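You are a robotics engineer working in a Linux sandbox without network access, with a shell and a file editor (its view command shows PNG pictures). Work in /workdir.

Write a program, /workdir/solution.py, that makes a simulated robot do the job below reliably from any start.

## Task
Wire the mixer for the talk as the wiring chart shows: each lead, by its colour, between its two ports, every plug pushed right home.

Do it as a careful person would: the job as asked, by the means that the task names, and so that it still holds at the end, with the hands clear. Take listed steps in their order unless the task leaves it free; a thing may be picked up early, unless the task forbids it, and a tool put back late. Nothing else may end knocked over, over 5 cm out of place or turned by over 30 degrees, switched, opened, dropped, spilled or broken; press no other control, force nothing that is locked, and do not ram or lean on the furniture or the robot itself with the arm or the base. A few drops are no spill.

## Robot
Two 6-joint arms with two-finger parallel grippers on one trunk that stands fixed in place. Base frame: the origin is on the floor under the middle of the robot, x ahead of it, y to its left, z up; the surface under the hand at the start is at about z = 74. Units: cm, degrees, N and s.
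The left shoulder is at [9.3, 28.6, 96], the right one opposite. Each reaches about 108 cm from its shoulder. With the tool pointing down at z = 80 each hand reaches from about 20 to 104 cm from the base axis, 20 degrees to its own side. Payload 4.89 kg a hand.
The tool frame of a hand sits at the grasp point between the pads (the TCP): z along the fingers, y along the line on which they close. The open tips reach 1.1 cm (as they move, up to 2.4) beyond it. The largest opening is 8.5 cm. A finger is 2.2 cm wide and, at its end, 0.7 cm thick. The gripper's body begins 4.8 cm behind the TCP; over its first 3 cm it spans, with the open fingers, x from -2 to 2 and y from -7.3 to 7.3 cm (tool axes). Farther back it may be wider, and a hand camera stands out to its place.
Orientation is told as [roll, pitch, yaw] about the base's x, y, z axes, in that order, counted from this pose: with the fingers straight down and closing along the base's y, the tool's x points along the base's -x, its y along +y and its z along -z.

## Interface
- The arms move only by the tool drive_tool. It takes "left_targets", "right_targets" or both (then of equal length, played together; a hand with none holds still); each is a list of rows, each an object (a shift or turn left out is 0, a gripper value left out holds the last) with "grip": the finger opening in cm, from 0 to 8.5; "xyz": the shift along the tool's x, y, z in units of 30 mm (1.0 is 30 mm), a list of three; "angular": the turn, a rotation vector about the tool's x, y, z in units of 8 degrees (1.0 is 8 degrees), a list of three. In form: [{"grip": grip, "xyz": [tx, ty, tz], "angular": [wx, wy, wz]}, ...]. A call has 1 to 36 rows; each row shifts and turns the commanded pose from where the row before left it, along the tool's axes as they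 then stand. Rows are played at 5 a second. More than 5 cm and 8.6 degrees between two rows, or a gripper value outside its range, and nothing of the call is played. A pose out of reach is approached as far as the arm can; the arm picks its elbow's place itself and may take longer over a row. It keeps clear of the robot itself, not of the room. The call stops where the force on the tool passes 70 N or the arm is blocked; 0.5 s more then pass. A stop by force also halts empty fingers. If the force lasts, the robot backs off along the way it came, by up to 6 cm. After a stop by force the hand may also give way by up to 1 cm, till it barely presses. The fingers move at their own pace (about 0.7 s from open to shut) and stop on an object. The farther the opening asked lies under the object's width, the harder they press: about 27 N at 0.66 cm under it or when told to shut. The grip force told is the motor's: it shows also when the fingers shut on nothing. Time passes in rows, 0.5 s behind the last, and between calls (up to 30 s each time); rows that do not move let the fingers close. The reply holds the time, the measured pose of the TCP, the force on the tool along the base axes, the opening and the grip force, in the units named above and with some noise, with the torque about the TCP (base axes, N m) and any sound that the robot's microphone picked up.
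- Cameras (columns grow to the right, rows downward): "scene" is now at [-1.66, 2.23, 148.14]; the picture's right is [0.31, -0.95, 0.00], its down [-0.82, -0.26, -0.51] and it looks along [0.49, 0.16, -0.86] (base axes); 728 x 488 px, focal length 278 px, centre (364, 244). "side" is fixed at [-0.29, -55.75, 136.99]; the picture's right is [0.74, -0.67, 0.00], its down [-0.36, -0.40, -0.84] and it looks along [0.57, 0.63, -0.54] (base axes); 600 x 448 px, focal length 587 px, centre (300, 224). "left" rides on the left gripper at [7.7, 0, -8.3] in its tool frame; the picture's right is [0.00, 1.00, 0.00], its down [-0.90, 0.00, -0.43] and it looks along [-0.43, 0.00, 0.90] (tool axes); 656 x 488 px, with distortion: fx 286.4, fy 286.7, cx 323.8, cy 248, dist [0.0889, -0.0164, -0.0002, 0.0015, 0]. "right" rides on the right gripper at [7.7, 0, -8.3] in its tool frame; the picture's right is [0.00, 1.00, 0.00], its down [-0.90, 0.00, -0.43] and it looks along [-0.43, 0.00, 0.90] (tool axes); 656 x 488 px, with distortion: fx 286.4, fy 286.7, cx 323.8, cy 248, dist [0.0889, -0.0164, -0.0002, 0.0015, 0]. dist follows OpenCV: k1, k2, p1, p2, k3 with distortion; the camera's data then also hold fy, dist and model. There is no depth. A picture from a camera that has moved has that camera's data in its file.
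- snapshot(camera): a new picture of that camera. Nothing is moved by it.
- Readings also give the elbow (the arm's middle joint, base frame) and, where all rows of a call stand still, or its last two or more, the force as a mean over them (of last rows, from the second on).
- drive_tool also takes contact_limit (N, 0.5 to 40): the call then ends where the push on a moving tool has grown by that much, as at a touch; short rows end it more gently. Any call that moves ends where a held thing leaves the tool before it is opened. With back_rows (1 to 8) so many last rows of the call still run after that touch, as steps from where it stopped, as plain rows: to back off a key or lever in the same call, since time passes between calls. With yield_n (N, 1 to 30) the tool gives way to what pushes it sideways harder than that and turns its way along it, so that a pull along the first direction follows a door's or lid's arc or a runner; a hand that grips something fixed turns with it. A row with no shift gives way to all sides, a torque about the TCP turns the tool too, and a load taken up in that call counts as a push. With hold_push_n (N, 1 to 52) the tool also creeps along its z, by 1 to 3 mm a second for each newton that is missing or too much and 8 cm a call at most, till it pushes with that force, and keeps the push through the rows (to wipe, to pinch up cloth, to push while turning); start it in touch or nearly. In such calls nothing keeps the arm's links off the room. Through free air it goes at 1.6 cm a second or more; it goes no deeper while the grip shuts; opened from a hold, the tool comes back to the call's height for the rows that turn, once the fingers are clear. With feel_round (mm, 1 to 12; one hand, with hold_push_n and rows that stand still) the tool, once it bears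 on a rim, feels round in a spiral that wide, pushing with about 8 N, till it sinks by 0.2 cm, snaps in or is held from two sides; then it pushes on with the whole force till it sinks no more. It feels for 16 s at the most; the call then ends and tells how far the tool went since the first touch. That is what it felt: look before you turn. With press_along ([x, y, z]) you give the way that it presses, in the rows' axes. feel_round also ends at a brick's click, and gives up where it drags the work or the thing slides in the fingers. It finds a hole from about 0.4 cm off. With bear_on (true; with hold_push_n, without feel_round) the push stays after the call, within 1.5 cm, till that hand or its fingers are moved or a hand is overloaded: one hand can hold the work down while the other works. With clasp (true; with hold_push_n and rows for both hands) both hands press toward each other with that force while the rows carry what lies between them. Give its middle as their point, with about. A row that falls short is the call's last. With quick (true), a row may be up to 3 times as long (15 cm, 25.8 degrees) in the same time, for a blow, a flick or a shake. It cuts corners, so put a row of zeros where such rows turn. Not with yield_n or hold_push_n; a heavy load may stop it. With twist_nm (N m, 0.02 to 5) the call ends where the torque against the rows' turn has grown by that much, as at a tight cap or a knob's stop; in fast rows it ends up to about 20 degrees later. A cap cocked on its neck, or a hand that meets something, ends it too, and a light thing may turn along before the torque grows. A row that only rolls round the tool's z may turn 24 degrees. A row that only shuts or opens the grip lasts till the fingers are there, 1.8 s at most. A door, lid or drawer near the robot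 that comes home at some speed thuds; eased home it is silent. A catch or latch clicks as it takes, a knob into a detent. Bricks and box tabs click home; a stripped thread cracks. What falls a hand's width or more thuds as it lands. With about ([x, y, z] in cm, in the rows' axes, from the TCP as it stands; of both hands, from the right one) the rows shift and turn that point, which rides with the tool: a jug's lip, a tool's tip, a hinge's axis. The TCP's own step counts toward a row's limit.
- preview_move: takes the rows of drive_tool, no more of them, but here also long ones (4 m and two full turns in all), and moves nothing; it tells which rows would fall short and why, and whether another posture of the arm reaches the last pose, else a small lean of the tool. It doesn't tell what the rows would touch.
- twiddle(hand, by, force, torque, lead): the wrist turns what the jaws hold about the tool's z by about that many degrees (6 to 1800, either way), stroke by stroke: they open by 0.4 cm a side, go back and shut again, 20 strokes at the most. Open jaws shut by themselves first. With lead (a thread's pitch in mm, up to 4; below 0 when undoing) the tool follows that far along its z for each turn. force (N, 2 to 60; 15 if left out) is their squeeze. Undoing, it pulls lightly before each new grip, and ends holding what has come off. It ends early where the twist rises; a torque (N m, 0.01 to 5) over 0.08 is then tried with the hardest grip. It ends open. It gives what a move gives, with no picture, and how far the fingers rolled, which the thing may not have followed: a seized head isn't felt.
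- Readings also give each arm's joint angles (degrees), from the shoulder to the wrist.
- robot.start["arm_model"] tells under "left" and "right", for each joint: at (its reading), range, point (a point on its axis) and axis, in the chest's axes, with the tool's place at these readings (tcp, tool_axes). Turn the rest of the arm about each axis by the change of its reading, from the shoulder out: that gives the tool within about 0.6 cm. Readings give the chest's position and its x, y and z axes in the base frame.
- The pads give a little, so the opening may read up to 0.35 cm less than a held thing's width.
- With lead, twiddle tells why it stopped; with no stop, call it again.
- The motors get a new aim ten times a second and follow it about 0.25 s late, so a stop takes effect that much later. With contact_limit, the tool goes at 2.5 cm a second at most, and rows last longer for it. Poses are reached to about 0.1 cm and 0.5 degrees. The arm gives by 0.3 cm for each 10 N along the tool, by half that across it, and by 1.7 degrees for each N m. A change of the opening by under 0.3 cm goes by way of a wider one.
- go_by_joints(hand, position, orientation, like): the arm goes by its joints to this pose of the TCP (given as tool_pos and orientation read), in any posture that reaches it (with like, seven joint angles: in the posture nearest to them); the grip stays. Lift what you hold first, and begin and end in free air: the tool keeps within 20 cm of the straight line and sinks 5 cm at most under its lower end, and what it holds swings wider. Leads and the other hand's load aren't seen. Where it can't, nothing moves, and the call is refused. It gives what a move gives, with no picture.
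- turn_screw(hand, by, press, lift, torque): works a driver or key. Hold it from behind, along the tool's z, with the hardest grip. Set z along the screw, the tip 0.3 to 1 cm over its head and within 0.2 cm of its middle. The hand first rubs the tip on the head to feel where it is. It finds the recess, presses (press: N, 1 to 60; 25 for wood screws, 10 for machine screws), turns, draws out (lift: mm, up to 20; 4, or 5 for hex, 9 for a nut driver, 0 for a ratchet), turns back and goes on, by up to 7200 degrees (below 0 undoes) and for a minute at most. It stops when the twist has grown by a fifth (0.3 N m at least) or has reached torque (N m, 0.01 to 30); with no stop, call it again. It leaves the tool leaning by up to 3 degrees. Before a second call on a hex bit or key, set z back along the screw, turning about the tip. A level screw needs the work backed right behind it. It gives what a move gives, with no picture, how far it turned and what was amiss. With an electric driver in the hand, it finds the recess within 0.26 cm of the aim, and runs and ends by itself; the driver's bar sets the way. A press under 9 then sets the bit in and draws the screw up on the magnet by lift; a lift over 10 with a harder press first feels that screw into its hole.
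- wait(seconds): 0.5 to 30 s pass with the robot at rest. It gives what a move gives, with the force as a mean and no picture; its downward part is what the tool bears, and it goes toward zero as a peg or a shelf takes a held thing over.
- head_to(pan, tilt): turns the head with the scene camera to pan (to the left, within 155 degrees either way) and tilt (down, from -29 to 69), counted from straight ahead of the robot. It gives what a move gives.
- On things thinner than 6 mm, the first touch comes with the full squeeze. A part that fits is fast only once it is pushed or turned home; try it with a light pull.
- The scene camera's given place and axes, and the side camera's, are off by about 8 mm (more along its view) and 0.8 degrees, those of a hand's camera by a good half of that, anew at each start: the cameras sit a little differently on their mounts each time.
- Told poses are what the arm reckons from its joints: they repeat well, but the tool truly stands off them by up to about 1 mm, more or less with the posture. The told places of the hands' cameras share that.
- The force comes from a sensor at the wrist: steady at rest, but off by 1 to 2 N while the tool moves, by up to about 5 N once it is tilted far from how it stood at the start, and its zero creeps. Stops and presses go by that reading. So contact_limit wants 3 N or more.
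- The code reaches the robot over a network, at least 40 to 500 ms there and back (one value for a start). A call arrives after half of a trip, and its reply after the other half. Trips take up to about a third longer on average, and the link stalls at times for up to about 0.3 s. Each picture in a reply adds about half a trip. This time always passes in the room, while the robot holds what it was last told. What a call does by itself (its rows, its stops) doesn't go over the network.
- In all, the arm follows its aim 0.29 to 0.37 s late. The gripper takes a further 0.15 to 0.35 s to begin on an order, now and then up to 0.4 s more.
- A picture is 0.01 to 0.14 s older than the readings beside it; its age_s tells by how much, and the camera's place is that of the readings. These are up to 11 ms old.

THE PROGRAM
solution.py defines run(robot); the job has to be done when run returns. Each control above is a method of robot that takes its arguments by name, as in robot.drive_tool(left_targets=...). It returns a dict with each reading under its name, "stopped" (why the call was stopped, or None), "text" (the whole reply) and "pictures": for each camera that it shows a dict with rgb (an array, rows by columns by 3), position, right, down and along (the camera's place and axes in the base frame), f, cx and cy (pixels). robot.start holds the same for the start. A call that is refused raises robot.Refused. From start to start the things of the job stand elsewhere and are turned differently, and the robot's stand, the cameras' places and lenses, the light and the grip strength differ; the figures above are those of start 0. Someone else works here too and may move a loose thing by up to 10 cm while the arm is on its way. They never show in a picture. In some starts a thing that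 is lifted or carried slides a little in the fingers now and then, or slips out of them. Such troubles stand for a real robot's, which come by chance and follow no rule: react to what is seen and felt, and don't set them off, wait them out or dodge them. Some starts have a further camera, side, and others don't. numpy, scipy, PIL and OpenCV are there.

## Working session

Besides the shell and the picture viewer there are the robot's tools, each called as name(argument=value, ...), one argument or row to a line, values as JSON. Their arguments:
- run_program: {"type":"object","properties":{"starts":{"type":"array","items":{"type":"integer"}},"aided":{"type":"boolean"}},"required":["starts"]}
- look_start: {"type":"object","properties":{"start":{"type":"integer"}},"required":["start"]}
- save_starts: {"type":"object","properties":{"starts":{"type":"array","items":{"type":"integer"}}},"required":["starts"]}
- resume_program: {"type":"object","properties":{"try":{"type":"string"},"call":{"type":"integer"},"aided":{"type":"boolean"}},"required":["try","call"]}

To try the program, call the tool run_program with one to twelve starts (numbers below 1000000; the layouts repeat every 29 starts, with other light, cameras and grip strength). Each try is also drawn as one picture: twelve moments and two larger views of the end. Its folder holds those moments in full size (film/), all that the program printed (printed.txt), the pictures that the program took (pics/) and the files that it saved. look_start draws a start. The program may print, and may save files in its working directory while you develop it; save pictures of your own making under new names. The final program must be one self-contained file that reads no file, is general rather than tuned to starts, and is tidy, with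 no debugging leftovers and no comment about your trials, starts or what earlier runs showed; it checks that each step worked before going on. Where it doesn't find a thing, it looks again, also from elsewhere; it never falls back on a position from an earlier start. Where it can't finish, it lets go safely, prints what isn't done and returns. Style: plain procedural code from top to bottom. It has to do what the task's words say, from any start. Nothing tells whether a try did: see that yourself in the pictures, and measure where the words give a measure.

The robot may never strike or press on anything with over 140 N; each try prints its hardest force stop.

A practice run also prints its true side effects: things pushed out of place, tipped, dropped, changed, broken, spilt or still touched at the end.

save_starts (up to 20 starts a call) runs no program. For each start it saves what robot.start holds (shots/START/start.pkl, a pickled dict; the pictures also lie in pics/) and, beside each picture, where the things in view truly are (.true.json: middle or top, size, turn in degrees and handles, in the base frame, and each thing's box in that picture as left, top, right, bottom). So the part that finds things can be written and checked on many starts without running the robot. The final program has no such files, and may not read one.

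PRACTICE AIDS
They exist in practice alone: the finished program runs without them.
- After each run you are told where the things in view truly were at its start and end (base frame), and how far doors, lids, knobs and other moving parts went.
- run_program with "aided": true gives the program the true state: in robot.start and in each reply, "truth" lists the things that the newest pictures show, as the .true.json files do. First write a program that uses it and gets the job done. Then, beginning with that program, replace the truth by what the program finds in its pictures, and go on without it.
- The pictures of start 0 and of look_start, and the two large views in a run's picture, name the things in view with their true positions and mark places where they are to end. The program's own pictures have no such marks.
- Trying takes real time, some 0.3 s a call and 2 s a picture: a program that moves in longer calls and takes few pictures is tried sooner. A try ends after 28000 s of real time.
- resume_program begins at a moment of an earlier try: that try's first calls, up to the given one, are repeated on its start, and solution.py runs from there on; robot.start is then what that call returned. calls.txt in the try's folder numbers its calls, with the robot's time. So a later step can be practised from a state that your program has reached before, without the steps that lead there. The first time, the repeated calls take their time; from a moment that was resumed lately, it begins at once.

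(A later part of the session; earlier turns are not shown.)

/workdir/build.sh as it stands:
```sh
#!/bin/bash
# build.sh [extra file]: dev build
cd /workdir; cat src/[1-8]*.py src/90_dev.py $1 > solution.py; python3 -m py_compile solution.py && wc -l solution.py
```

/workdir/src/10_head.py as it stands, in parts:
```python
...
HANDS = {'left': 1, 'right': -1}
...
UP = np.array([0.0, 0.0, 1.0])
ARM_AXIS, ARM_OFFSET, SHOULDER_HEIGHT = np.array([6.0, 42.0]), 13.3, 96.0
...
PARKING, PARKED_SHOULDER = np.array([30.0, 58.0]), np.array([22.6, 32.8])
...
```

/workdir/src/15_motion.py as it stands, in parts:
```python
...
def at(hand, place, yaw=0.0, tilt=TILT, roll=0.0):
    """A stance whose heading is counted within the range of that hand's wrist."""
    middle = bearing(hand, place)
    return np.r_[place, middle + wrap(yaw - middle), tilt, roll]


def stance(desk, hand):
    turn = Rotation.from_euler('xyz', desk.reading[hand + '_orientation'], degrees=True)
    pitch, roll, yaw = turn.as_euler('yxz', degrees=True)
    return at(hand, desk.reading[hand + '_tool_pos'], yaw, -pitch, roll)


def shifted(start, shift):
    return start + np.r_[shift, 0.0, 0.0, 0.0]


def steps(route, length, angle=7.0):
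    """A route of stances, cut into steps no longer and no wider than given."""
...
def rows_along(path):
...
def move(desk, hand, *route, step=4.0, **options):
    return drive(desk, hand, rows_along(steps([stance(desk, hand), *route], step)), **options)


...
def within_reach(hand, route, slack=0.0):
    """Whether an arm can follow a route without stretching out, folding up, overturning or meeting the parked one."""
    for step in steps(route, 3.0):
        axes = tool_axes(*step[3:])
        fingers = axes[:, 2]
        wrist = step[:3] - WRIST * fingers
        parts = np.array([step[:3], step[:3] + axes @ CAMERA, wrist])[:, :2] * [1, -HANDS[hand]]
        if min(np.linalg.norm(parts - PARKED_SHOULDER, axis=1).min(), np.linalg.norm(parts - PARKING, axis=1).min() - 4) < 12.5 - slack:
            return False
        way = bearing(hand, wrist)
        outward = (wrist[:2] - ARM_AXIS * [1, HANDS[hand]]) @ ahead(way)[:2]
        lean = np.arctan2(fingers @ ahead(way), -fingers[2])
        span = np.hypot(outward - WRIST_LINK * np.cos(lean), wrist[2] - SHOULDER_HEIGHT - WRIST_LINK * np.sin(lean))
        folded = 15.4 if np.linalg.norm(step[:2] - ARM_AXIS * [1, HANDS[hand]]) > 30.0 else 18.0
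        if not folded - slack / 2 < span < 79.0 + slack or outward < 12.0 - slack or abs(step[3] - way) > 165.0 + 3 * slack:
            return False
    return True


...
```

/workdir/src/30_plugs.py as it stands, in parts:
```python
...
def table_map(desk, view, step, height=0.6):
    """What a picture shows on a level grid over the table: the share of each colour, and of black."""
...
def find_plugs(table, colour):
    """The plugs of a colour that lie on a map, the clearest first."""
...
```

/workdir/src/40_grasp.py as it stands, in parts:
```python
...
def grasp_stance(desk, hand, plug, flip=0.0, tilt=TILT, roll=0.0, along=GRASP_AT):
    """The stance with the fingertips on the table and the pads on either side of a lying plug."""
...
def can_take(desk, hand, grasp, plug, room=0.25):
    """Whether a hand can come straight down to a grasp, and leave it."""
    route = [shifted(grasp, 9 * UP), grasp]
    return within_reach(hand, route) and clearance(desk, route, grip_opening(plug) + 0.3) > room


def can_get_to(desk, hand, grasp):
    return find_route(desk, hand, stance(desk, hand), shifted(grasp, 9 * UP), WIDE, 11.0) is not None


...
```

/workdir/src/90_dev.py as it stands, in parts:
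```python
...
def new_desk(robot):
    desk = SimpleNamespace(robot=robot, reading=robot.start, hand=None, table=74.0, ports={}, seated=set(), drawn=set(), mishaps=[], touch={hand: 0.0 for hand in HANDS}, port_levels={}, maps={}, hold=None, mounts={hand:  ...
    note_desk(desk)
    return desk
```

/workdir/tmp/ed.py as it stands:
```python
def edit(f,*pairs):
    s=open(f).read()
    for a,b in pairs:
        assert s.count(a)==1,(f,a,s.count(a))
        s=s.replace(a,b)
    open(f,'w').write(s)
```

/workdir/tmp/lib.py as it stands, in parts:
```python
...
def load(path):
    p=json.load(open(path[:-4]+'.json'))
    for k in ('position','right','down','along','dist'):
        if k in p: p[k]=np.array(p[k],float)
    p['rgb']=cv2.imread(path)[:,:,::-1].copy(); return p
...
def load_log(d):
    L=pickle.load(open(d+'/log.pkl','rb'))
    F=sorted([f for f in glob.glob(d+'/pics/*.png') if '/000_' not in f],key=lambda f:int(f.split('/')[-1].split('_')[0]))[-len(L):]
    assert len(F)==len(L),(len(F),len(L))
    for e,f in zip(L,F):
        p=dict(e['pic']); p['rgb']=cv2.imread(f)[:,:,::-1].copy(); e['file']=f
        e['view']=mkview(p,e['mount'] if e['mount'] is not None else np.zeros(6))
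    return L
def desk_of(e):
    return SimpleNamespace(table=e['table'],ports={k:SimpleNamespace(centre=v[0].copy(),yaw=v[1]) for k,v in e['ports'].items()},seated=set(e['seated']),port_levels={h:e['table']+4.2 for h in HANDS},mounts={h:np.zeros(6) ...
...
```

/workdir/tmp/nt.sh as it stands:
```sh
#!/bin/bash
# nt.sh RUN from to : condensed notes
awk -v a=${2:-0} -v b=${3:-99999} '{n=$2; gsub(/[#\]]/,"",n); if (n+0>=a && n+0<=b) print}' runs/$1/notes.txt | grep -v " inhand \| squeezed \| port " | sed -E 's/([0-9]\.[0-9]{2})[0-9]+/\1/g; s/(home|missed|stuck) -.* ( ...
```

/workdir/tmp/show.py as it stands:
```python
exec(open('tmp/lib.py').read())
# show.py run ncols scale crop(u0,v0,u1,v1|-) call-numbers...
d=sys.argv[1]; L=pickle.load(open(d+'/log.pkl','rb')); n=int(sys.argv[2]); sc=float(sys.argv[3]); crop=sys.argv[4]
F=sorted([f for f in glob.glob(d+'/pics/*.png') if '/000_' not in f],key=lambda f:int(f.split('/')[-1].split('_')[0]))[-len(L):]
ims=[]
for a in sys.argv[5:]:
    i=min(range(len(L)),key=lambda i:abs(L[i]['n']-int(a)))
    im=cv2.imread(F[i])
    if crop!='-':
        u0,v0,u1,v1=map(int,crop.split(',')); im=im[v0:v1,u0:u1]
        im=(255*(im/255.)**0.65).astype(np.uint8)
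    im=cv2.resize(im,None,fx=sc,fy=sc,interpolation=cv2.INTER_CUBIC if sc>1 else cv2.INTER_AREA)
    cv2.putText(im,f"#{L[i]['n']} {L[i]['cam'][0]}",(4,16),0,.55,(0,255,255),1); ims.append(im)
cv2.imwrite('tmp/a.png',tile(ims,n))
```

View /workdir/tmp/a.png

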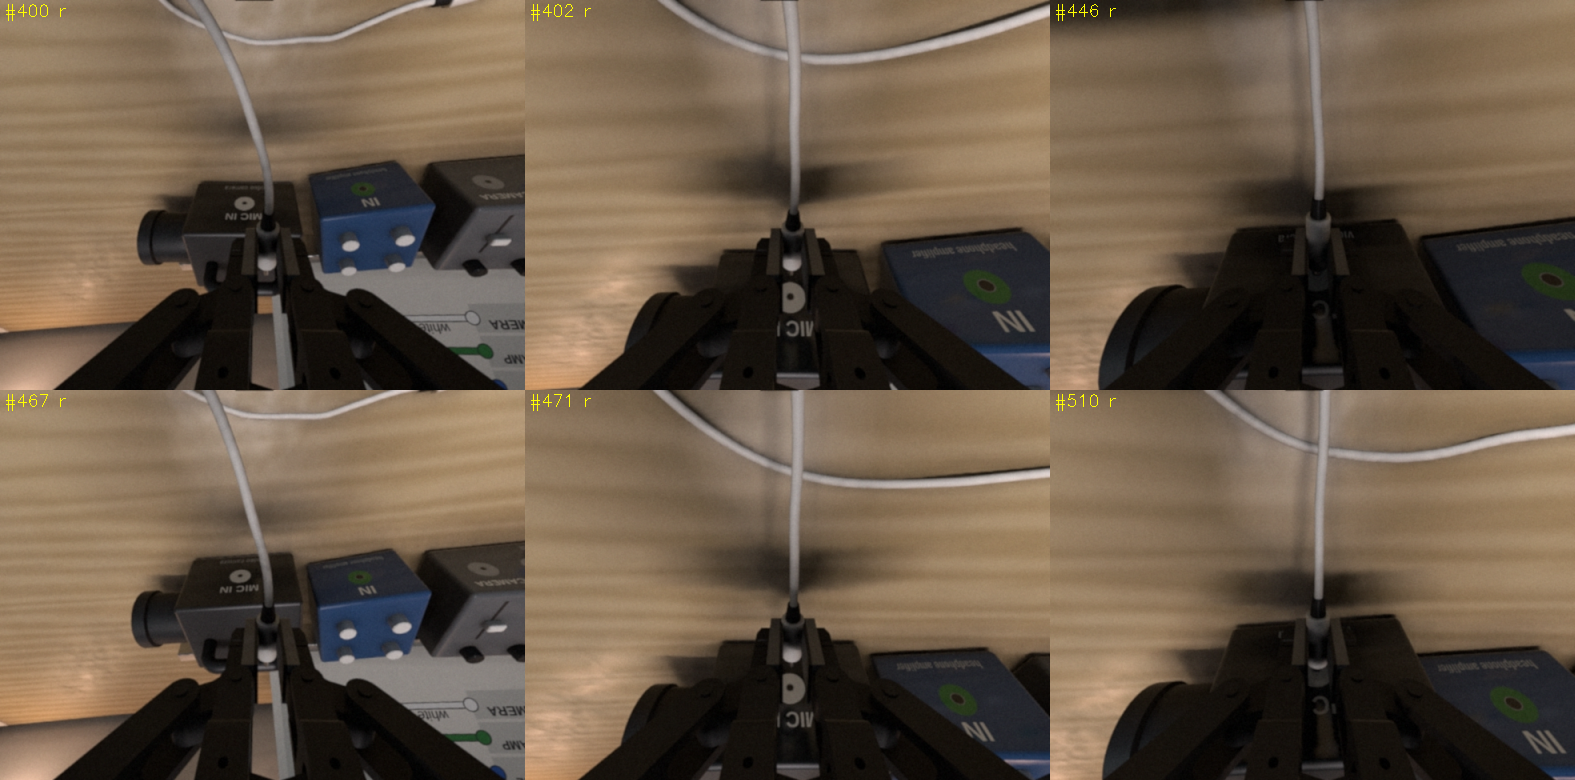

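```bash
cd /workdir && ls runs/020_start230/film | head -20; python3 - <<'E'
import cv2,glob,numpy as np
a=cv2.imread('start0/pics/000_side.png'); b=cv2.imread('start0/pics/000_scene.png')
a=cv2.resize(a,None,fx=1.5,fy=1.5,interpolation=cv2.INTER_CUBIC)
c=cv2.imread(sorted(glob.glob('runs/020_start230/pics/000_scene.png'))[0])[60:330,180:620]; c=cv2.resize(c,(int(440*672/270),672),interpolation=cv2.INTER_CUBIC)
cv2.imwrite('tmp/a.png',np.hstack([a,c]))
E
python3 -c "
import json
for t in json.load(open('/workdir/start0/pics/000_side.true.json')) if __import__('os').path.exists('/workdir/start0/pics/000_side.true.json') else []: print(t)
" | cut -c1-200; ls shots | head -40
```

```text
00_0s.png
01_68s.png
02_125s.png
03_264s.png
04_413s.png
05_643s.png
06_906s.png
07_1121s.png
08_1384s.png
09_1898s.png
10_2336s.png
11_2832s.png
0
1
10
11
12
13
14
15
16
17
18
19
2
20
21
22
23
24
25
26
27
28
3
4
5
6
7
8
9
```

View /workdir/tmp/a.png

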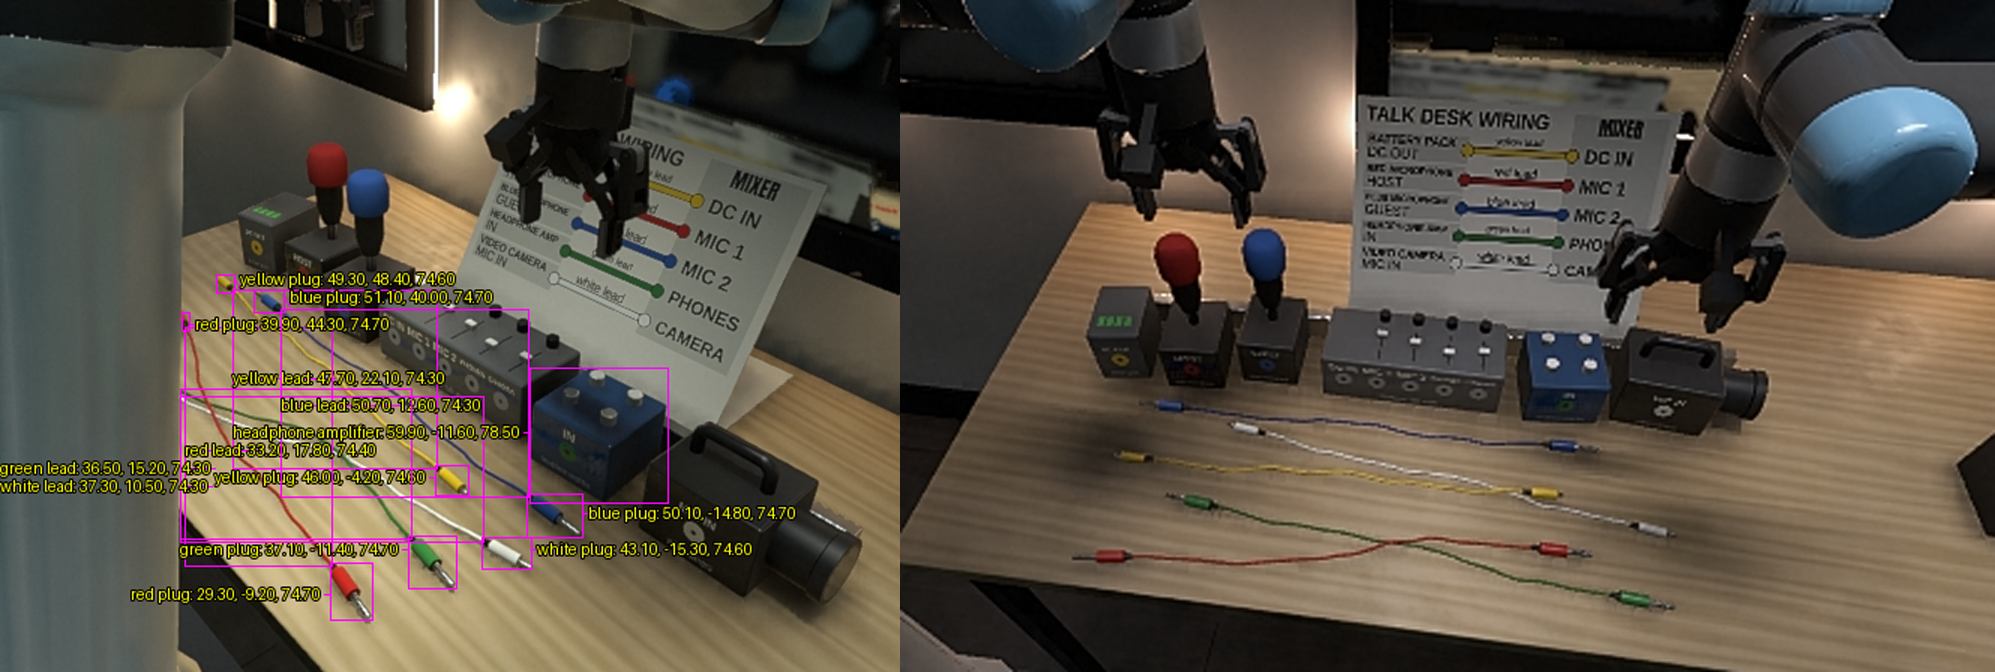

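```bash
cd /workdir && bash tmp/nt.sh 020_start224 380 | grep -v "home \.\.\|check" | cut -c1-170 | head -60; grep -i "short\|reach\|itself\|blocked" runs/020_start224/replies.txt | sed -E 's/(#[0-9]+) drive_tool (\{[^}]*\}).*clock: ([0-9.]+).*(left_tool_pos: \[[^]]*\]).*(right_tool_pos: \[[^]]*\]).*right_orientation: (\[[^]]*\]).*(right_joint angles: \[[^]]*\]).*head pan[^|]*(.*)/\1 \2 \4 \5 \6 \7 \8/' | cut -c1-520 | head -4
```

```text
[779s #392] search blue [([41.4, -27.6], -82, 1.13)]
[783s #394] inspect blue [41.44, -27.67, 74.62] -82.5 1.17 clean True 0.0
[798s #401] pick blue right [41.34, -26.96, 76.66, -82.5, 15.0, 0.0] above 0.02 gap 0.08 width 1.4 F [0.7, 0.9, -0.6] 14.7 hold [-0.23, 0.0, 2.06]
[864s #441] search green [([36.1, -16.0], -105, 1.13), ([35.2, 35.5], 86, 1.11)]
[888s #452] search white [([20.4, -28.2], -124, 1.19), ([34.8, 21.9], 90, 1.04), ([38.7, -83.6], -128, 0.74)]
[888s #452] search green [([36.1, -16.0], -105, 1.13), ([35.2, 35.5], 86, 1.11)]
[898s #455] inspect green [36.04, -16.31, 74.62] -105.0 1.22 clean True 0.0
[914s #462] pick green right [36.22, -15.62, 76.66, -105.0, 15.0, 0.0] above 0.01 gap 0.07 width 1.4 F [0.4, 0.5, -0.1] 15.3 hold [-0.15, -0.0, 2.06]
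[942s #465] drawn out [32.81, -65.04, 91.97, -90.05, 15.1, -0.19] None [32.94, -65.0, 91.93, -89.73, 15.2, -0.1]
[1032s #514] search white [([20.3, -28.2], -123, 1.18), ([35.1, 21.6], 86, 1.12)]
[1042s #516] TROUBLE white white the right hand did not get to [22.0, -27.0, 89.0]
[1071s #531] search white [([20.3, -28.2], -123, 1.18), ([35.1, 21.6], 86, 1.12)]
[1080s #533] TROUBLE white white the right hand did not get to [22.0, -27.0, 89.0]
[1109s #548] search white [([20.4, -28.2], -123, 1.2), ([35.1, 21.6], 86, 1.11), ([38.8, -83.6], -128, 0.72)]
[1119s #550] TROUBLE white white the right hand did not get to [22.0, -27.0, 89.0]
[1147s #565] search white [([20.4, -28.2], -123, 1.19), ([35.1, 21.7], 86, 1.11)]
[1156s #567] TROUBLE white white the right hand did not get to [22.0, -27.0, 89.0]
[1185s #582] search white [([20.4, -28.3], -123, 1.19), ([35.1, 21.6], 86, 1.12), ([38.8, -83.6], -128, 0.74)]
[1195s #584] TROUBLE white white the right hand did not get to [22.0, -27.0, 89.0]
[1223s #599] search white [([20.4, -28.3], -122, 1.19), ([35.1, 21.7], 86, 1.13), ([38.7, -83.5], -128, 0.74)]
[1233s #601] TROUBLE white white the right hand did not get to [22.0, -27.0, 89.0]
[1261s #616] search white [([20.3, -28.3], -123, 1.18), ([35.1, 21.7], 86, 1.1), ([38.6, -83.4], -130, 0.72)]
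[1278s #621] inspect white [34.91, 21.81, 74.62] 85.5 0.99 clean False 1.71
[1278s #621] shift white [34.91, 21.81, 74.62] 85.5 to [30.42, 22.16, 74.62] 85.5
[1294s #628] pick white right [34.9, 21.61, 76.46, 85.5, 0.0, 0.0] above 0.38 gap 0.44 width 1.12 F [0.8, 0.1, -0.2] 19.0 hold [-0.22, 0.0, 2.3]
[1322s #638] inspect white [30.7, 22.69, 74.62] 103.5 0.93 clean False 0.60
[1322s #638] shift white [30.7, 22.69, 74.62] 103.5 to [26.68, 20.18, 74.62] 103.5
[1338s #645] pick white left [30.75, 22.5, 76.46, 103.5, 0.0, 0.0] above 0.4 gap 0.46 width 1.12 F [0.7, 1.0, -0.8] 17.6 hold [-0.24, 0.0, 2.25]
[1359s #654] inspect white [26.79, 20.06, 74.62] 129.0 0.99 clean True 0.0
[1374s #661] pick white left [27.27, 19.47, 76.66, 129.0, 15.0, 0.0] above 0.03 gap 0.09 width 1.12 F [0.9, 1.0, -0.2] 19.4 hold [-0.15, -0.0, 2.25]
[1436s #693] search green [([32.7, -16.6], 69, 1.18)]
[1444s #696] inspect green [32.64, -16.53, 74.62] 69.0 1.14 clean True 0.0
[1459s #703] pick green right [32.38, -17.2, 76.66, 69.0, 15.0, 0.0] above -0.01 gap 0.05 width 1.4 F [0.3, -0.4, 1.0] 14.7 hold [-0.18, -0.0, 2.09]
[1531s #747] search white [([22.9, -24.5], -120, 1.2)]
[1531s #747] search white [([22.9, -24.5], -120, 1.2)]
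[1543s #750] inspect white [22.91, -24.58, 74.62] -121.5 1.20 clean True 0.0
[1559s #757] pick white right [23.31, -23.93, 76.66, -121.5, 15.0, 0.0] above 0.01 gap 0.07 width 1.12 F [0.3, 0.0, -0.6] 17.9 hold [-0.22, 0.0, 2.27]
[1573s #760] stopped  [40.15, -32.82, 90.53, -16.93, 15.3, -0.1] [1.4, 2.1, -0.9]
[1573s #760] TROUBLE white white the white lead is caught
[1609s #772] search white [([22.0, -26.1], -117, 1.14)]
[1615s #776] drag white [11.22, -41.55, 74.24] 128.22 -18.79 [-8.58, -5.13, -0.13]
[1618s #777] TROUBLE white white the left hand has no way to [11.0, -42.0, 85.0]
[1628s #783] search white [([22.0, -25.8], -117, 0.99)]
[1636s #785] TROUBLE white white the right hand did not get to [22.0, -25.0, 89.0]
[1645s #789] search white [([21.9, -25.8], -118, 0.99)]
[1650s #791] inspect white [21.87, -26.12, 74.62] -117.0 1.19 clean True 0.0
[1650s #791] TROUBLE white white the white plug does not lie where it can be taken
[1668s #798] search white [([22.0, -25.9], -118, 0.98)]
[1674s #802] drag white [11.06, -41.42, 74.24] 126.12 -18.99 [-8.59, -5.12, -0.13]
[1677s #803] TROUBLE white white the left hand has no way to [11.0, -41.0, 85.0]
[1687s #809] search white [([22.0, -25.9], -117, 0.96)]
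[1696s #811] TROUBLE white white the right hand did not get to [22.0, -25.0, 89.0]
[1715s #822] search white [([21.9, -25.9], -118, 0.93)]
[1715s #822] search white [([21.9, -25.9], -118, 0.93)]
[1726s #824] TROUBLE white white the right hand did not get to [22.0, -25.0, 89.0]
[1737s #830] search white [([21.9, -26.2], -117, 1.13)]
[1742s #832] inspect white [21.87, -26.13, 74.62] -117.0 1.19 clean True 0.0
[1742s #832] TROUBLE white white the white plug does not lie where it can be taken
[1759s #839] search white [([22.0, -25.9], -118, 0.97)]
[1765s #841] inspect white [21.93, -26.1, 74.62] -117.0 1.19 clean True 0.0
#516 {'right_targets': 18} left_tool_pos: [30.26, 58.0, 104.85] right_tool_pos: [24.74, -38.1, 94.39] [-0.2, 0.0, -80.0] right_joint angles: [-32.5, -56.4, 0.0, 147.8, 91.2, 90.1, 47.5] 
#533 {'right_targets': 18} left_tool_pos: [29.85, 57.99, 104.71] right_tool_pos: [24.77, -38.16, 94.42] [-0.1, 0.1, -80.1] right_joint angles: [-32.8, -56.4, 0.0, 147.7, 91.1, 90.0, 47.3] 
#550 {'right_targets': 18} left_tool_pos: [29.94, 58.05, 104.73] right_tool_pos: [24.87, -37.99, 94.44] [-0.2, -0.1, -80.1] right_joint angles: [-31.7, -55.9, 0.0, 147.6, 91.6, 90.2, 48.4] 
#567 {'right_targets': 18} left_tool_pos: [30.18, 58.0, 105.28] right_tool_pos: [24.73, -38.15, 94.28] [0.1, -0.4, -80.3] right_joint angles: [-32.3, -56.8, 0.0, 148.0, 91.6, 90.3, 48.0] 
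```

```bash
cd /workdir && for n in 516 760 785; do grep "^#$n " runs/020_start224/replies.txt | sed -E 's/left_[a-z_ ]+: [^|]*\| //g; s/chest[^|]*\| //g' | cut -c1-900; done; python3 - <<'E'
import pickle
s=pickle.load(open('/workdir/shots/0/start.pkl','rb'))
for j in s['arm_model']['right']['joints'] if 'joints' in s['arm_model']['right'] else s['arm_model']['right'].items(): print(j)
E
```

```text
#516 drive_tool {'right_targets': 18} clock: 1041.9 | right_tool_pos: [24.74, -38.1, 94.39] | right_orientation: [-0.2, 0.0, -80.0] | right_ft_force: [0.2, -0.4, 0.2] | right_wrist_torque: [0.05, 0.04, 0.04] | right_gripper_width: 8.53 | right_grasp_force: 0.1 | right_joint angles: [-32.5, -56.4, 0.0, 147.8, 91.2, 90.1, 47.5] | right_elbow: [-23.5, -22.4, 119.51] | right hand out of reach, approached as far as the arm can: row 12 (row 12: the arm would meet the robot's body; short by 0.6 cm and 2.0 degrees) | right joints allow a turn about the tool's z of: [0.0, -30.0] | head pan, tilt: [-1.9, 58.1]
#760 drive_tool {'right_targets': 20, 'contact_limit': 5.0} clock: 1573.0 | right_tool_pos: [40.15, -32.82, 90.53] | right_orientation: [-0.1, -15.3, -16.9] | right_ft_force: [1.4, 2.1, -0.9] | right_wrist_torque: [0.03, 0.12, -0.06] | right_gripper_width: 1.12 | right_grasp_force: 38.2 | right_joint angles: [-4.8, -17.2, 0.0, 147.4, 145.1, 93.2, 11.6] | right_elbow: [-6.49, -40.2, 136.6] | right joints allow a turn about the tool's z of: [160.0, -180.0] | head pan, tilt: [-1.9, 58.1] | stopped in row 19 (right hand): the force on the tool changed by as much as was asked; the commanded pose now lies on the row's line, as far along as the tool got
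#785 drive_tool {'right_targets': 17} clock: 1636.5 | right_tool_pos: [24.85, -35.64, 93.94] | right_orientation: [0.0, -0.3, -79.1] | right_ft_force: [0.4, -0.3, 0.2] | right_wrist_torque: [0.06, 0.07, 0.03] | right_gripper_width: 8.5 | right_grasp_force: 0.0 | right_joint angles: [-23.3, -53.9, 0.0, 148.1, 94.3, 90.2, 55.7] | right_elbow: [-25.31, -27.79, 121.0] | right hand out of reach, approached as far as the arm can: row 12 (row 12: the arm would meet the robot's body; short by 1.1 cm and 3.0 degrees) | right joints allow a turn about the tool's z of: [0.0, -100.0] | head pan, tilt: [-1.9, 58.1]
('at', [20.71, 13.72, 0.0, 92.11, 105.87, 90.01, 20.71])
('range', [[-170.0, 170.0], [-95.0, 112.0], [0.0, 0.0], [2.0, 164.0], [-66.0, 273.0], [-170.0, 170.0], [-175.0, 175.0]])
('point', [[6.0, -42.0, 0.0], [1.12, -29.09, 0.0], [1.12, -29.09, 0.0], [15.18, -37.78, 41.29], [50.46, -24.44, 30.59], [45.97, -12.56, 30.59], [55.33, -9.02, 20.6]])
('axis', [[0.0, 0.0, 1.0], [-0.3537, 0.9354, 0.0], [0.0, 0.0, 0.0], [-0.3537, 0.9354, 0.0], [0.3537, -0.9354, 0.0], [-0.9354, -0.3537, -0.0006], [0.0006, 0.0, -1.0]])
('slides', [False, False, False, False, False, False, False])
('tcp', [55.33, -9.02, 6.39])
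('tool_axes', [[-1.0, -0.0001, -0.0006], [-0.0001, 1.0, 0.0], [0.0006, 0.0, -1.0]])
```

```bash
cd /workdir && cat > tmp/t1.py <<'E'
exec(open('tmp/lib.py').read())
L=load_log('runs/020_start224'); e=[e for e in L if e['n']==791][0]; desk=desk_of(e); desk.mishaps=[]; desk.hand=e['cam']
print(e['cam'],stance(desk,e['cam']))
table=table_map(desk,e['view'],0.08); plug=find_plugs(table,'white')[0]; print(plug)
for h in HANDS:
  for flip in (0,180):
    print(h,flip,[(int(can_take(desk,h,g,plug)),int(can_get_to(desk,h,g))) for g in [grasp_stance(desk,h,plug,flip,0.,r) for r in (-19,-10,0,10,19)]])
E
python3 tmp/t1.py; python3 tmp/show.py runs/020_start224 3 0.8 - 441 514 747 750 772 776; cat > tmp/r2.py <<'E'


def run(robot):
    desk = new_desk(robot); desk.robot = robot
    for hand in HANDS:
        start = stance(desk, hand)
        move(desk, hand, shifted(start, max(desk.table + 33 - start[2], 0) * UP))
        move(desk, hand, at(hand, np.r_[PARKING * [1, HANDS[hand]], desk.table + 31], tilt=0.0))
    hand = 'right'
    move(desk, hand, at(hand, [45, -30, 105], tilt=0.0))
    out = []
    for y, z, yaw, tilt in product(range(-66, 20, 6), (76.6, 85.6, 92, 102), range(-135, 181, 45), (0.0, 15.0)):
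        a = at(hand, [44, y, z], yaw, tilt)
        first = steps([stance(desk, hand), a], 100.0, 50.0)
        path = first + [shifted(a, [-1.0 * k, 0, 0]) for k in range(1, 33)]
        r = robot.preview_move(right_targets=rows_along(path)[:36])
        out.append((y, z, yaw, tilt, len(first) - 1, r['text'], {k: v for k, v in r.items() if k not in ('text', 'pictures')} if len(out) < 3 else None))
    _pickle.dump(out, open('prev.pkl', 'wb'))
    print(out[0]); print(out[300][5]); print(out[600][5])
E
./build.sh tmp/r2.py
```

```text
right [  22.59        -24.92         88.32       -118.4020944    -0.40000548
    0.29999269]
namespace(colour='white', centre=array([ 21.86761681, -26.12168886,  74.617693  ]), yaw=np.float64(-117.0), radius=0.55, score=np.float32(1.1867447))
left 0 [(0, 0), (0, 0), (0, 0), (0, 0), (0, 0)]
left 180 [(0, 0), (0, 0), (0, 0), (0, 0), (0, 0)]
right 0 [(0, 1), (0, 1), (0, 0), (0, 0), (0, 0)]
right 180 [(0, 0), (0, 0), (0, 0), (0, 1), (0, 1)]
1359 solution.py
```

View /workdir/tmp/a.png

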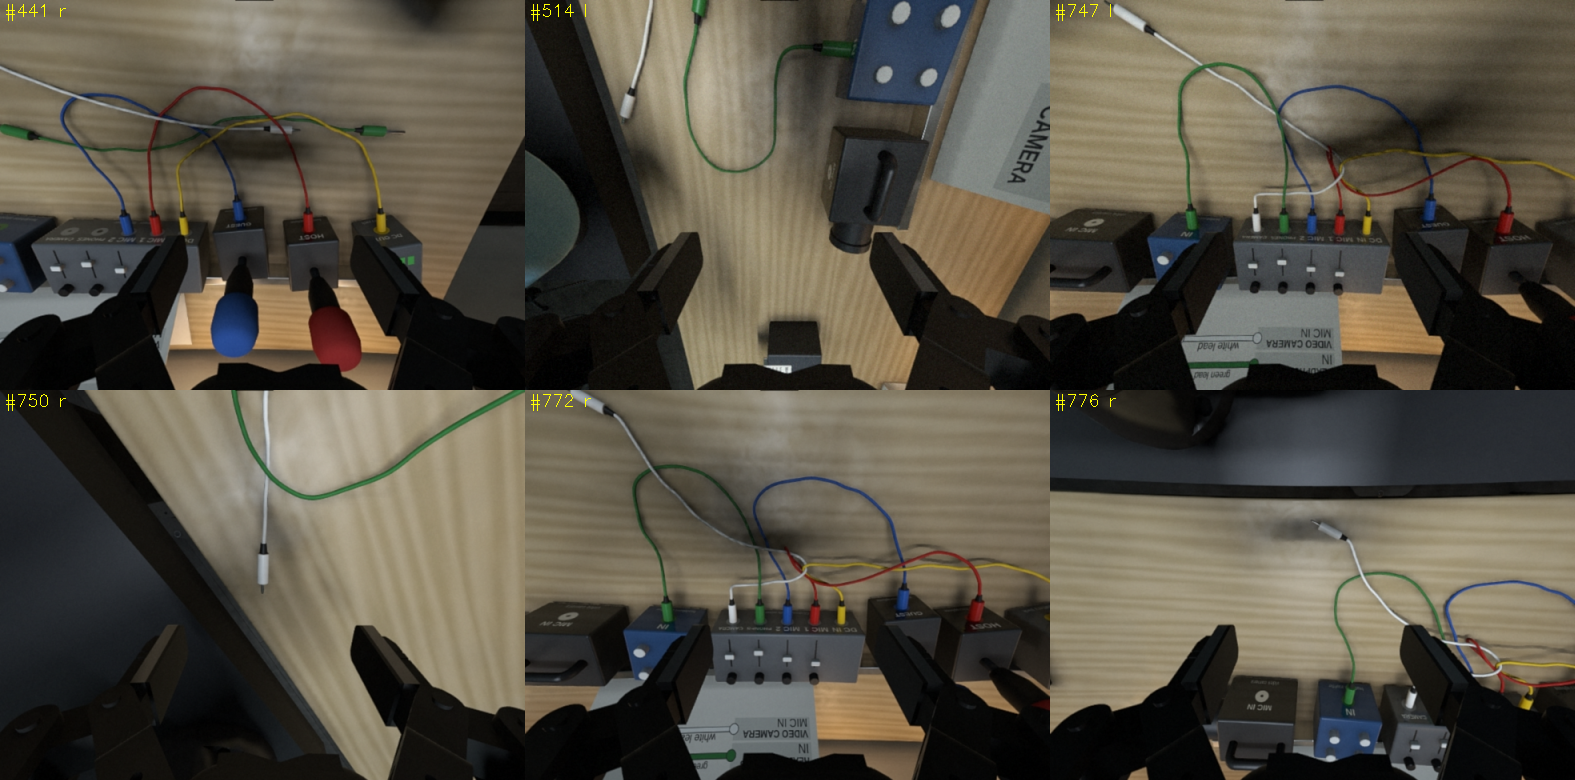

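run_program(
  starts=[122],
  aided=true,
)

```text
start 122: the program ran to its end; ended at 101 s after 965 calls; force stops 0; side effects: none; picture: runs/021_start122/film.png
truly, at the start (base frame, cm): yellow lead middle [51.9, -9.0, 74.3]; yellow plug middle [52.9, 17.3, 74.6], turned 174.0 degrees; yellow plug middle [50.8, -35.4, 74.6], turned 5.0 degrees; red lead middle [35.6, -11.2, 74.3]; red plug middle [36.4, 16.2, 74.7], turned -148.0 degrees; red plug middle [34.8, -38.6, 74.7], turned -74.0 degrees; blue lead middle [55.2, -1.1, 74.3]; blue plug middle [56.2, 26.3, 74.7], turned -161.0 degrees; blue plug middle [54.0, -28.5, 74.7], turned -7.0 degrees; green lead middle [40.3, -6.1, 74.3]; green plug middle [40.4, 21.2, 74.7], turned -169.0 degrees; green plug middle [40.2, -33.6, 74.7], turned -172.0 degrees; white lead middle [48.2, -21.5, 74.3]; white plug middle [46.1, 5.0, 74.6], turned -172.0 degrees; white plug middle [50.3, -48.0, 74.6], turned -169.0 degrees; video camera middle [63.3, -43.3, 80.3], turned -94.0 degrees
truly, at the end (base frame, cm): yellow lead middle [51.9, -9.0, 74.3]; yellow plug middle [52.9, 17.3, 74.6], turned 174.0 degrees; yellow plug middle [50.8, -35.4, 74.6], turned 5.0 degrees; red lead middle [35.6, -11.2, 74.3]; red plug middle [36.4, 16.2, 74.7], turned -148.0 degrees; red plug middle [34.8, -38.6, 74.7], turned -74.0 degrees; blue lead middle [55.2, -1.1, 74.3]; blue plug middle [56.2, 26.3, 74.7], turned -161.0 degrees; blue plug middle [54.0, -28.5, 74.7], turned -7.0 degrees; green lead middle [40.3, -6.1, 74.3]; green plug middle [40.4, 21.2, 74.7], turned -169.0 degrees; green plug middle [40.2, -33.6, 74.7], turned -172.0 degrees; white lead middle [48.2, -21.5, 74.3]; white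 plug middle [46.1, 5.0, 74.6], turned -172.0 degrees; white plug middle [50.3, -48.0, 74.6], turned -169.0 degrees; video camera middle [63.3, -43.3, 80.3], turned -94.0 degrees
 -9.0, 74.3], 'corners': [[50.9, -33.0, 74.6], [50.9, -33.0, 74.6], [52.8, 15.0, 74.6], [52.8, 15.0, 74.6]], 'top_z': 74.6}, {'name': 'yellow plug', 'centre': [52.9, 17.3, 74.6], 'size': [1.1, 1.1, 5.2], 'yaw': 174.0, 'tilt': 90, 'foot_top_z': [74.0, 75.1]}, {'name': 'yellow plug', 'centre': [50.8, -35.4, 74.6], 'size': [1.1, 1.1, 5.2], 'yaw': 5.0, 'tilt': 90, 'foot_top_z': [74.0, 75.1]}, {'name': 'red lead', 'centre': [35.6, -11.2, 74.3], 'corners': [[36.3, 12.8, 74.7], [34.9, -35.2, 74.7], [34.9, -35.2, 74.7], [36.3, 12.8, 74.7]], 'top_z': 74.7}, {'name': 'red plug', 'centre': [36.4, 16.2, 74.7], 'size': [1.4, 1.4, 7.2], 'yaw': -148.0, 'tilt': 90, 'foot_top_z': [74.0, 75.4]}, {'name': 'red plug', 'centre': [34.8, -38.6, 74.7], 'size': [1.4, 1.4, 7.2], 'yaw': -74.0, 'tilt': 90, 'foot_top_z': [74.0, 75.4]}, {'name': 'blue lead', 'centre': [55.2, -1.1, 74.3], 'corners': [[54.2, -25.1, 74.7], [54.2, -25.1, 74.7], [56.1, 22.9, 74.7], [56.1, 22.9, 74.7]], 'top_z': 74.7}, {'name': 'blue plug', 'centre': [56.2, 26.3, 74.7], 'size': [1.4, 1.4, 7.2], 'yaw': -161.0, 'tilt': 90, 'foot_top_z': [74.0, 75.4]}, {'name': 'blue plug', 'centre': [54.0, -28.5, 74.7], 'size': [1.4, 1.4, 7.2], 'yaw': -7.0, 'tilt': 90, 'foot_top_z': [74.0, 75.4]}, {'name': 'green lead', 'centre': [40.3, -6.1, 74.3], 'corners': [[40.4, 17.8, 74.7], [40.2, -30.2, 74.7], [40.2, -30.2, 74.7], [40.4, 17.8, 74.7]], 'top_z': 74.7}, {'name': 'green plug', 'centre': [40.4, 21.2, 74.7], 'size': [1.4, 1.4, 7.2], 'yaw': -169.0, 'tilt': 90, 'foot_top_z': [74.0, 75.4]}, {'name': 'green plug', 'centre': [40.2, -33.6, 74.7], 'size': [1.4, 1.4, 7.2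], 'yaw': -172.0, 'tilt': 90, 'foot_top_z': [74.0, 75.4]}, {'name': 'white lead', 'centre': [48.2, -21.5, 74.3], 'corners': [[46.3, 2.4, 74.6], [50.1, -45.5, 74.6], [50.1, -45.5, 74.6], [46.3, 2.4, 74.6]], 'top_z': 74.6}, {'name': 'white plug', 'centre': [46.1, 5.0, 74.6], 'size': [1.1, 1.1, 5.6], 'yaw': -172.0, 'tilt': 90, 'foot_top_z': [74.0, 75.1]}, {'name': 'white plug', 'centre': [50.3, -48.0, 74.6], 'size': [1.1, 1.1, 5.6], 'yaw': -169.0, 'tilt': 90, 'foot_top_z': [74.0, 75.1]}, {'name': 'video camera', 'centre': [63.3, -43.3, 80.3], 'size': [17.5, 10.0, 12.5], 'yaw': -94.0, 'tilt': 0, 'foot_top_z': [74.0, 86.5]}]})
right hand would fall short: row 21, 22, 23, 24, 25, 26, 27, 28, 29, 30, 31, 32, 33, 34, 35 (row 21: joint 6 at its end (1 is at the shoulder); short by 0.6 cm and 0.0 degrees; no clear posture reaches the last pose from here)
every row is in reach
```

```bash
cd /workdir && cat > tmp/t1.py <<'E'
exec(open('tmp/lib.py').read())
import re, collections
P=pickle.load(open('runs/021_start122/prev.pkl','rb'))
R={}
why=collections.Counter()
for y,z,yaw,tilt,n,text,_ in P:
    m=re.search(r'\(row (\d+): ([^;]*)',text)
    if m:
        k=int(m.group(1))-n; w=m.group(2)
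    else: k=36-n+1; w='ok'
    why[w]+=1
    R[y,z,yaw,tilt]=(44-k+1 if k>0 else None,w)   # last good x
print(why)
pickle.dump(R,open('tmp/reach.pkl','wb'))
code=lambda w:'b' if 'body' in w else 'j' if 'joint' in w else 'o' if 'other' in w else ' ' if w=='ok' else 's' if 'itself' in w else '?'
for z in (76.6,85.6,92,102):
    print('z',z,'tilt 0; cols y',list(range(-66,20,6)))
    for yaw in range(-135,181,45):
        row=[]
        for y in range(-66,20,6):
            x,w=R[y,z,yaw,0.0]
            a=at('right',[44,y,z],yaw,0.)
            mine=next((xx+1 for xx in range(44,10,-1) if not within_reach('right',[np.r_[xx,a[1:]]])),11)
            row.append(f"{x if x is not None else '--':>2}{code(w)}{mine:<2}")
        print(f'{yaw:4}',' '.join(row))
E
python3 tmp/t1.py
```

```text
Counter({"the arm would meet the robot's body": 478, 'ok': 289, 'joint 6 at its end (1 is at the shoulder)': 112, 'the arm would meet the other arm': 79, "the arm can't take that pose from this posture": 2})
z 76.6 tilt 0; cols y [-66, -60, -54, -48, -42, -36, -30, -24, -18, -12, -6, 0, 6, 12, 18]
-135 19b25 27b31 31b34 33b36 34b37 33b36 31b34 27b31 22b25 22b32 27j42 34j45 40j45 --j45 --j45
 -90 19b25 27b31 31b34 33b36 34b37 33b36 31b34 27b31 23b25 23b11 23b11 23b11 23b11 23b11 23b34
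 -45 19b25 27b31 31b34 33b36 34b37 33b36 31b34 27b31 22b25 22b11 22b11 22b11 22b11 22b11 22b38
   0 19b25 27b31 31b34 33b36 34b37 33b36 31b34 27b31 20b25 18b11 18b11 18b11 18b11 18b11 18b11
  45 19b25 27b31 31b34 33b36 34b37 33b36 31b34 27b31 22b25 22b11 22b11 22b11 22b11 22b11 22b11
  90 21j27 27b31 31b34 33b36 34b37 33b36 31b34 27b31 23b25 23b11 23b11 23b11 23b11 23b11 23b11
 135 19b45 --j45 40j45 33j43 34b37 33b36 31b34 27b31 22b25 22b11 22b11 22b11 22b11 22b11 22b11
 180 19b25 27b31 31b34 33b36 34b37 33b45 --j45 27b45 20b25 18b11 18b11 18b11 18b11 18b11 18b11
z 85.6 tilt 0; cols y [-66, -60, -54, -48, -42, -36, -30, -24, -18, -12, -6, 0, 6, 12, 18]
-135 11 15 19b24 24b29 27b31 28b32 27b31 25b29 19b24 13j21 20j32 27j42 34j45 40j45 --j45 --j45
 -90 10 15 20b24 25b29 27b31 28b32 27b31 24b29 19b24 10 15 10 11 10 11 10 11 10 11 10 11 24o34
 -45  9 15 19b24 25b29 28b31 29b32 28b31 25b29 19b24  9 15  9 11  9 11  9 11  9 11  9 11 26o38
   0  9 15 18b24 24b29 27b31 28b32 28b31 26b29 20b24  9 15  9 11  9 11  9 11  9 11  9 11 18o11
  45  9 15 19b24 24b29 27b31 28b32 27b31 25b29 19b24  9 15  9 11  9 11  9 11  9 11  9 11 18o11
  90 21j27 21j25 24b29 27b31 28b32 27b31 24b29 19b24 10 15 10 11 10 11 10 11 10 11 10 11 18o11
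 135 13 45 --j45 40j45 34j43 28b33 27b31 25b29 19b24 11 15 11 11 11 11 11 11 11 11 11 11 18o11
 180 12 15 18b24 24b29 27b31 28b32 27b45 44j45 19b45 12 15 12 11 12 11 12 11 12 11 12 11 18o11
z 92 tilt 0; cols y [-66, -60, -54, -48, -42, -36, -30, -24, -18, -12, -6, 0, 6, 12, 18]
-135 11 11 15b11 23b20 27b23 28b24 26b23 22b20 11 11 13j21 20j32 27j42 33j45 40j45 --j45 --j45
 -90 10 11 17b11 23b20 25b23 26b24 26b23 24b20 18b11 10 11 10 11 10 11 10 11 10 11 18o11 25o34
 -45  9 11 16b11 21b20 26b23 27b24 26b23 21b20 17b11  9 11  9 11  9 11  9 11  9 11 18o11 27o38
   0  9 11 17b11 24b20 26b23 26b24 26b23 24b20 17b11  9 11  9 11  9 11  9 11  9 11 18o11 22o11
  45  9 11  9 11 23b20 27b23 28b24 26b23 22b20 16b11  9 11  9 11  9 11  9 11  9 11 18o11 19o11
  90 21j27 21j25 20j23 25b23 26b24 26b23 24b20 17b11 10 11 10 11 10 11 10 11 10 11 18o11 19o11
 135 13 45 --j45 40j45 34j43 27j33 24b23 21b20 17b11 11 11 11 11 11 11 11 11 11 11 18o11 19o11
 180 12 11 17b11 24b20 26b23 26b24 24b45 44j45 12 45 12 11 12 11 12 11 12 11 12 11 18o11 22o11
z 102 tilt 0; cols y [-66, -60, -54, -48, -42, -36, -30, -24, -18, -12, -6, 0, 6, 12, 18]
-135 11 11 11 11 18b20 25b23 24b24 24b23 19b20 11 11 13j21 20j32 27j42 33j45 40j45 --j45 --j45
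 -90 10 11 10 11 17b20 25b23 23b24 23b23 20b20 10 11 10 11 10 11 10 11 10 11 19o11 22o11 26o34
 -45  9 11  9 11 19b20 25b23 22b24 20b23 18b20  9 11  9 11  9 11  9 11  9 11 19o11 22o11 26o38
   0  9 11  9 11 20b20 25b23 24b24 22b23 16b20  9 11  9 11  9 11  9 11  9 11 19o11 22o11 26o11
  45  9 11  9 11 18b20 25b23 24b24 24b23 19b20  9 11  9 11  9 11  9 11  9 11 19o11 22o11 26o11
  90 21j27 21j25 20j23 25b23 23b24 23b23 20b20 10 11 10 11 10 11 10 11 10 11 19o11 22o11 26o11
 135 13 45 --j45 40j45 34j43 27j33 20b23 18b20 11 11 11 11 11 11 11 11 11 11 19o11 22o11 26o11
 180 12 11 12 11 20b20 25b23 24b24 22b45 44j45 12 45 12 11 12 11 12 11 12 11 19o11 22o11 26o11
```

```bash
cd /workdir && cat > tmp/e1.py <<'E'
exec(open('tmp/ed.py').read())
edit('src/15_motion.py',
('''        folded = 15.4 if np.linalg.norm(step[:2] - ARM_AXIS * [1, HANDS[hand]]) > 30.0 else 18.0
        if not folded - slack / 2 < span < 79.0 + slack or outward < 12.0 - slack or abs(step[3] - way) > 165.0 + 3 * slack:
            return False
''','''        palm = step[:3] - 8.0 * fingers
        if (not 15.8 - slack / 2 < span < 79.0 + slack or outward < 12.0 - slack or abs(step[3] - way) > 165.0 + 3 * slack
                or np.linalg.norm(palm[:2] - ARM_AXIS * [1, HANDS[hand]]) < 23.5 - slack):
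            return False
'''))
E
python3 tmp/e1.py; cat > tmp/t1.py <<'E'
exec(open('tmp/lib.py').read())
R=pickle.load(open('tmp/reach.pkl','rb'))
bad=[];loss=[]
for (y,z,yaw,tilt),(x,w) in R.items():
    a=at('right',[44,y,z],yaw,tilt)
    mine=next((xx+1 for xx in range(44,10,-1) if not within_reach('right',[np.r_[xx,a[1:]]],0.6)),11)
    x=45 if x is None else x
    if w!='ok' and mine<x and x>19: bad.append((z,tilt,yaw,y,x,mine,w[-8:]))
    if 'body' in w and mine>x: loss.append(mine-x)
import itertools
for k,g in itertools.groupby(sorted(bad),key=lambda b:b[:3]): print(k,[b[3:] for b in g if b[3] in (-66,-60,-54,-48,-42,-36,-30,-24,-18,-12,0,12,18)].__repr__().replace("'s body",'').replace('"','').replace(' ',''))
print(np.bincount(loss))
E
python3 tmp/t1.py | cut -c1-200
```

```text
(76.6, 0.0, -135) [(-18,22,21,t)]
(76.6, 0.0, -90) [(-18,23,21,t),(-12,23,11,t),(0,23,11,t),(12,23,11,t)]
(76.6, 0.0, -45) [(-18,22,21,t),(-12,22,11,t),(0,22,11,t),(12,22,11,t)]
(76.6, 0.0, 45) [(-18,22,21,t),(-12,22,11,t),(0,22,11,t),(12,22,11,t),(18,22,11,t)]
(76.6, 0.0, 90) [(-18,23,21,t),(-12,23,11,t),(0,23,11,t),(12,23,11,t),(18,23,11,t)]
(76.6, 0.0, 135) [(-18,22,21,t),(-12,22,11,t),(0,22,11,t),(12,22,11,t),(18,22,11,t)]
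(76.6, 15.0, -135) [(-24,21,18,t)]
(76.6, 15.0, -90) [(-24,24,20,t),(-18,24,11,t),(-12,24,11,t),(0,24,11,t)]
(76.6, 15.0, -45) [(-18,23,11,t),(-12,23,11,t),(0,23,11,t),(12,23,11,t)]
(76.6, 15.0, 45) [(0,23,11,t),(12,23,11,t),(18,23,11,t)]
(76.6, 15.0, 90) [(-12,24,22,t),(0,24,11,t),(12,24,11,t),(18,24,11,t)]
(76.6, 15.0, 135) [(-12,21,14,t),(0,21,11,t),(12,21,11,t),(18,21,11,t)]
(85.6, 15.0, -45) [(12,21,11,'therarm')]
(85.6, 15.0, 0) [(18,25,11,'therarm')]
(92, 0.0, 0) [(18,22,11,'therarm')]
(92, 0.0, 180) [(18,22,11,'therarm')]
(92, 15.0, -45) [(12,23,11,'therarm')]
(92, 15.0, 0) [(-60,24,23,t),(12,22,11,'therarm'),(18,26,11,'therarm')]
(92, 15.0, 45) [(-54,27,26,t),(18,21,11,'therarm')]
(92, 15.0, 90) [(-30,28,27,t),(-24,24,23,t)]
(92, 15.0, 180) [(18,20,11,'therarm')]
(102, 0.0, -90) [(12,22,11,'therarm')]
(102, 0.0, -45) [(12,22,11,'therarm')]
(102, 0.0, 0) [(12,22,11,'therarm'),(18,26,11,'therarm')]
(102, 0.0, 45) [(12,22,11,'therarm'),(18,26,11,'therarm')]
(102, 0.0, 90) [(12,22,11,'therarm'),(18,26,11,'therarm')]
(102, 0.0, 135) [(12,22,11,'therarm'),(18,26,11,'therarm')]
(102, 0.0, 180) [(12,22,11,'therarm'),(18,26,11,'therarm')]
(102, 15.0, -90) []
(102, 15.0, -45) [(-54,29,28,t),(0,22,11,'therarm'),(12,29,11,'therarm')]
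(102, 15.0, 0) [(12,29,11,'therarm'),(18,31,11,'therarm')]
(102, 15.0, 45) [(12,25,11,'therarm'),(18,27,11,'therarm')]
(102, 15.0, 90) [(18,22,11,'therarm')]
(102, 15.0, 180) [(18,20,11,'therarm')]
[  0 132  54  32  27  23  18  12   7   9   5   0   1   1   0   1   0   0
   2   1   0   1   0   2   1   2   2   1   0   0   0   1]
```

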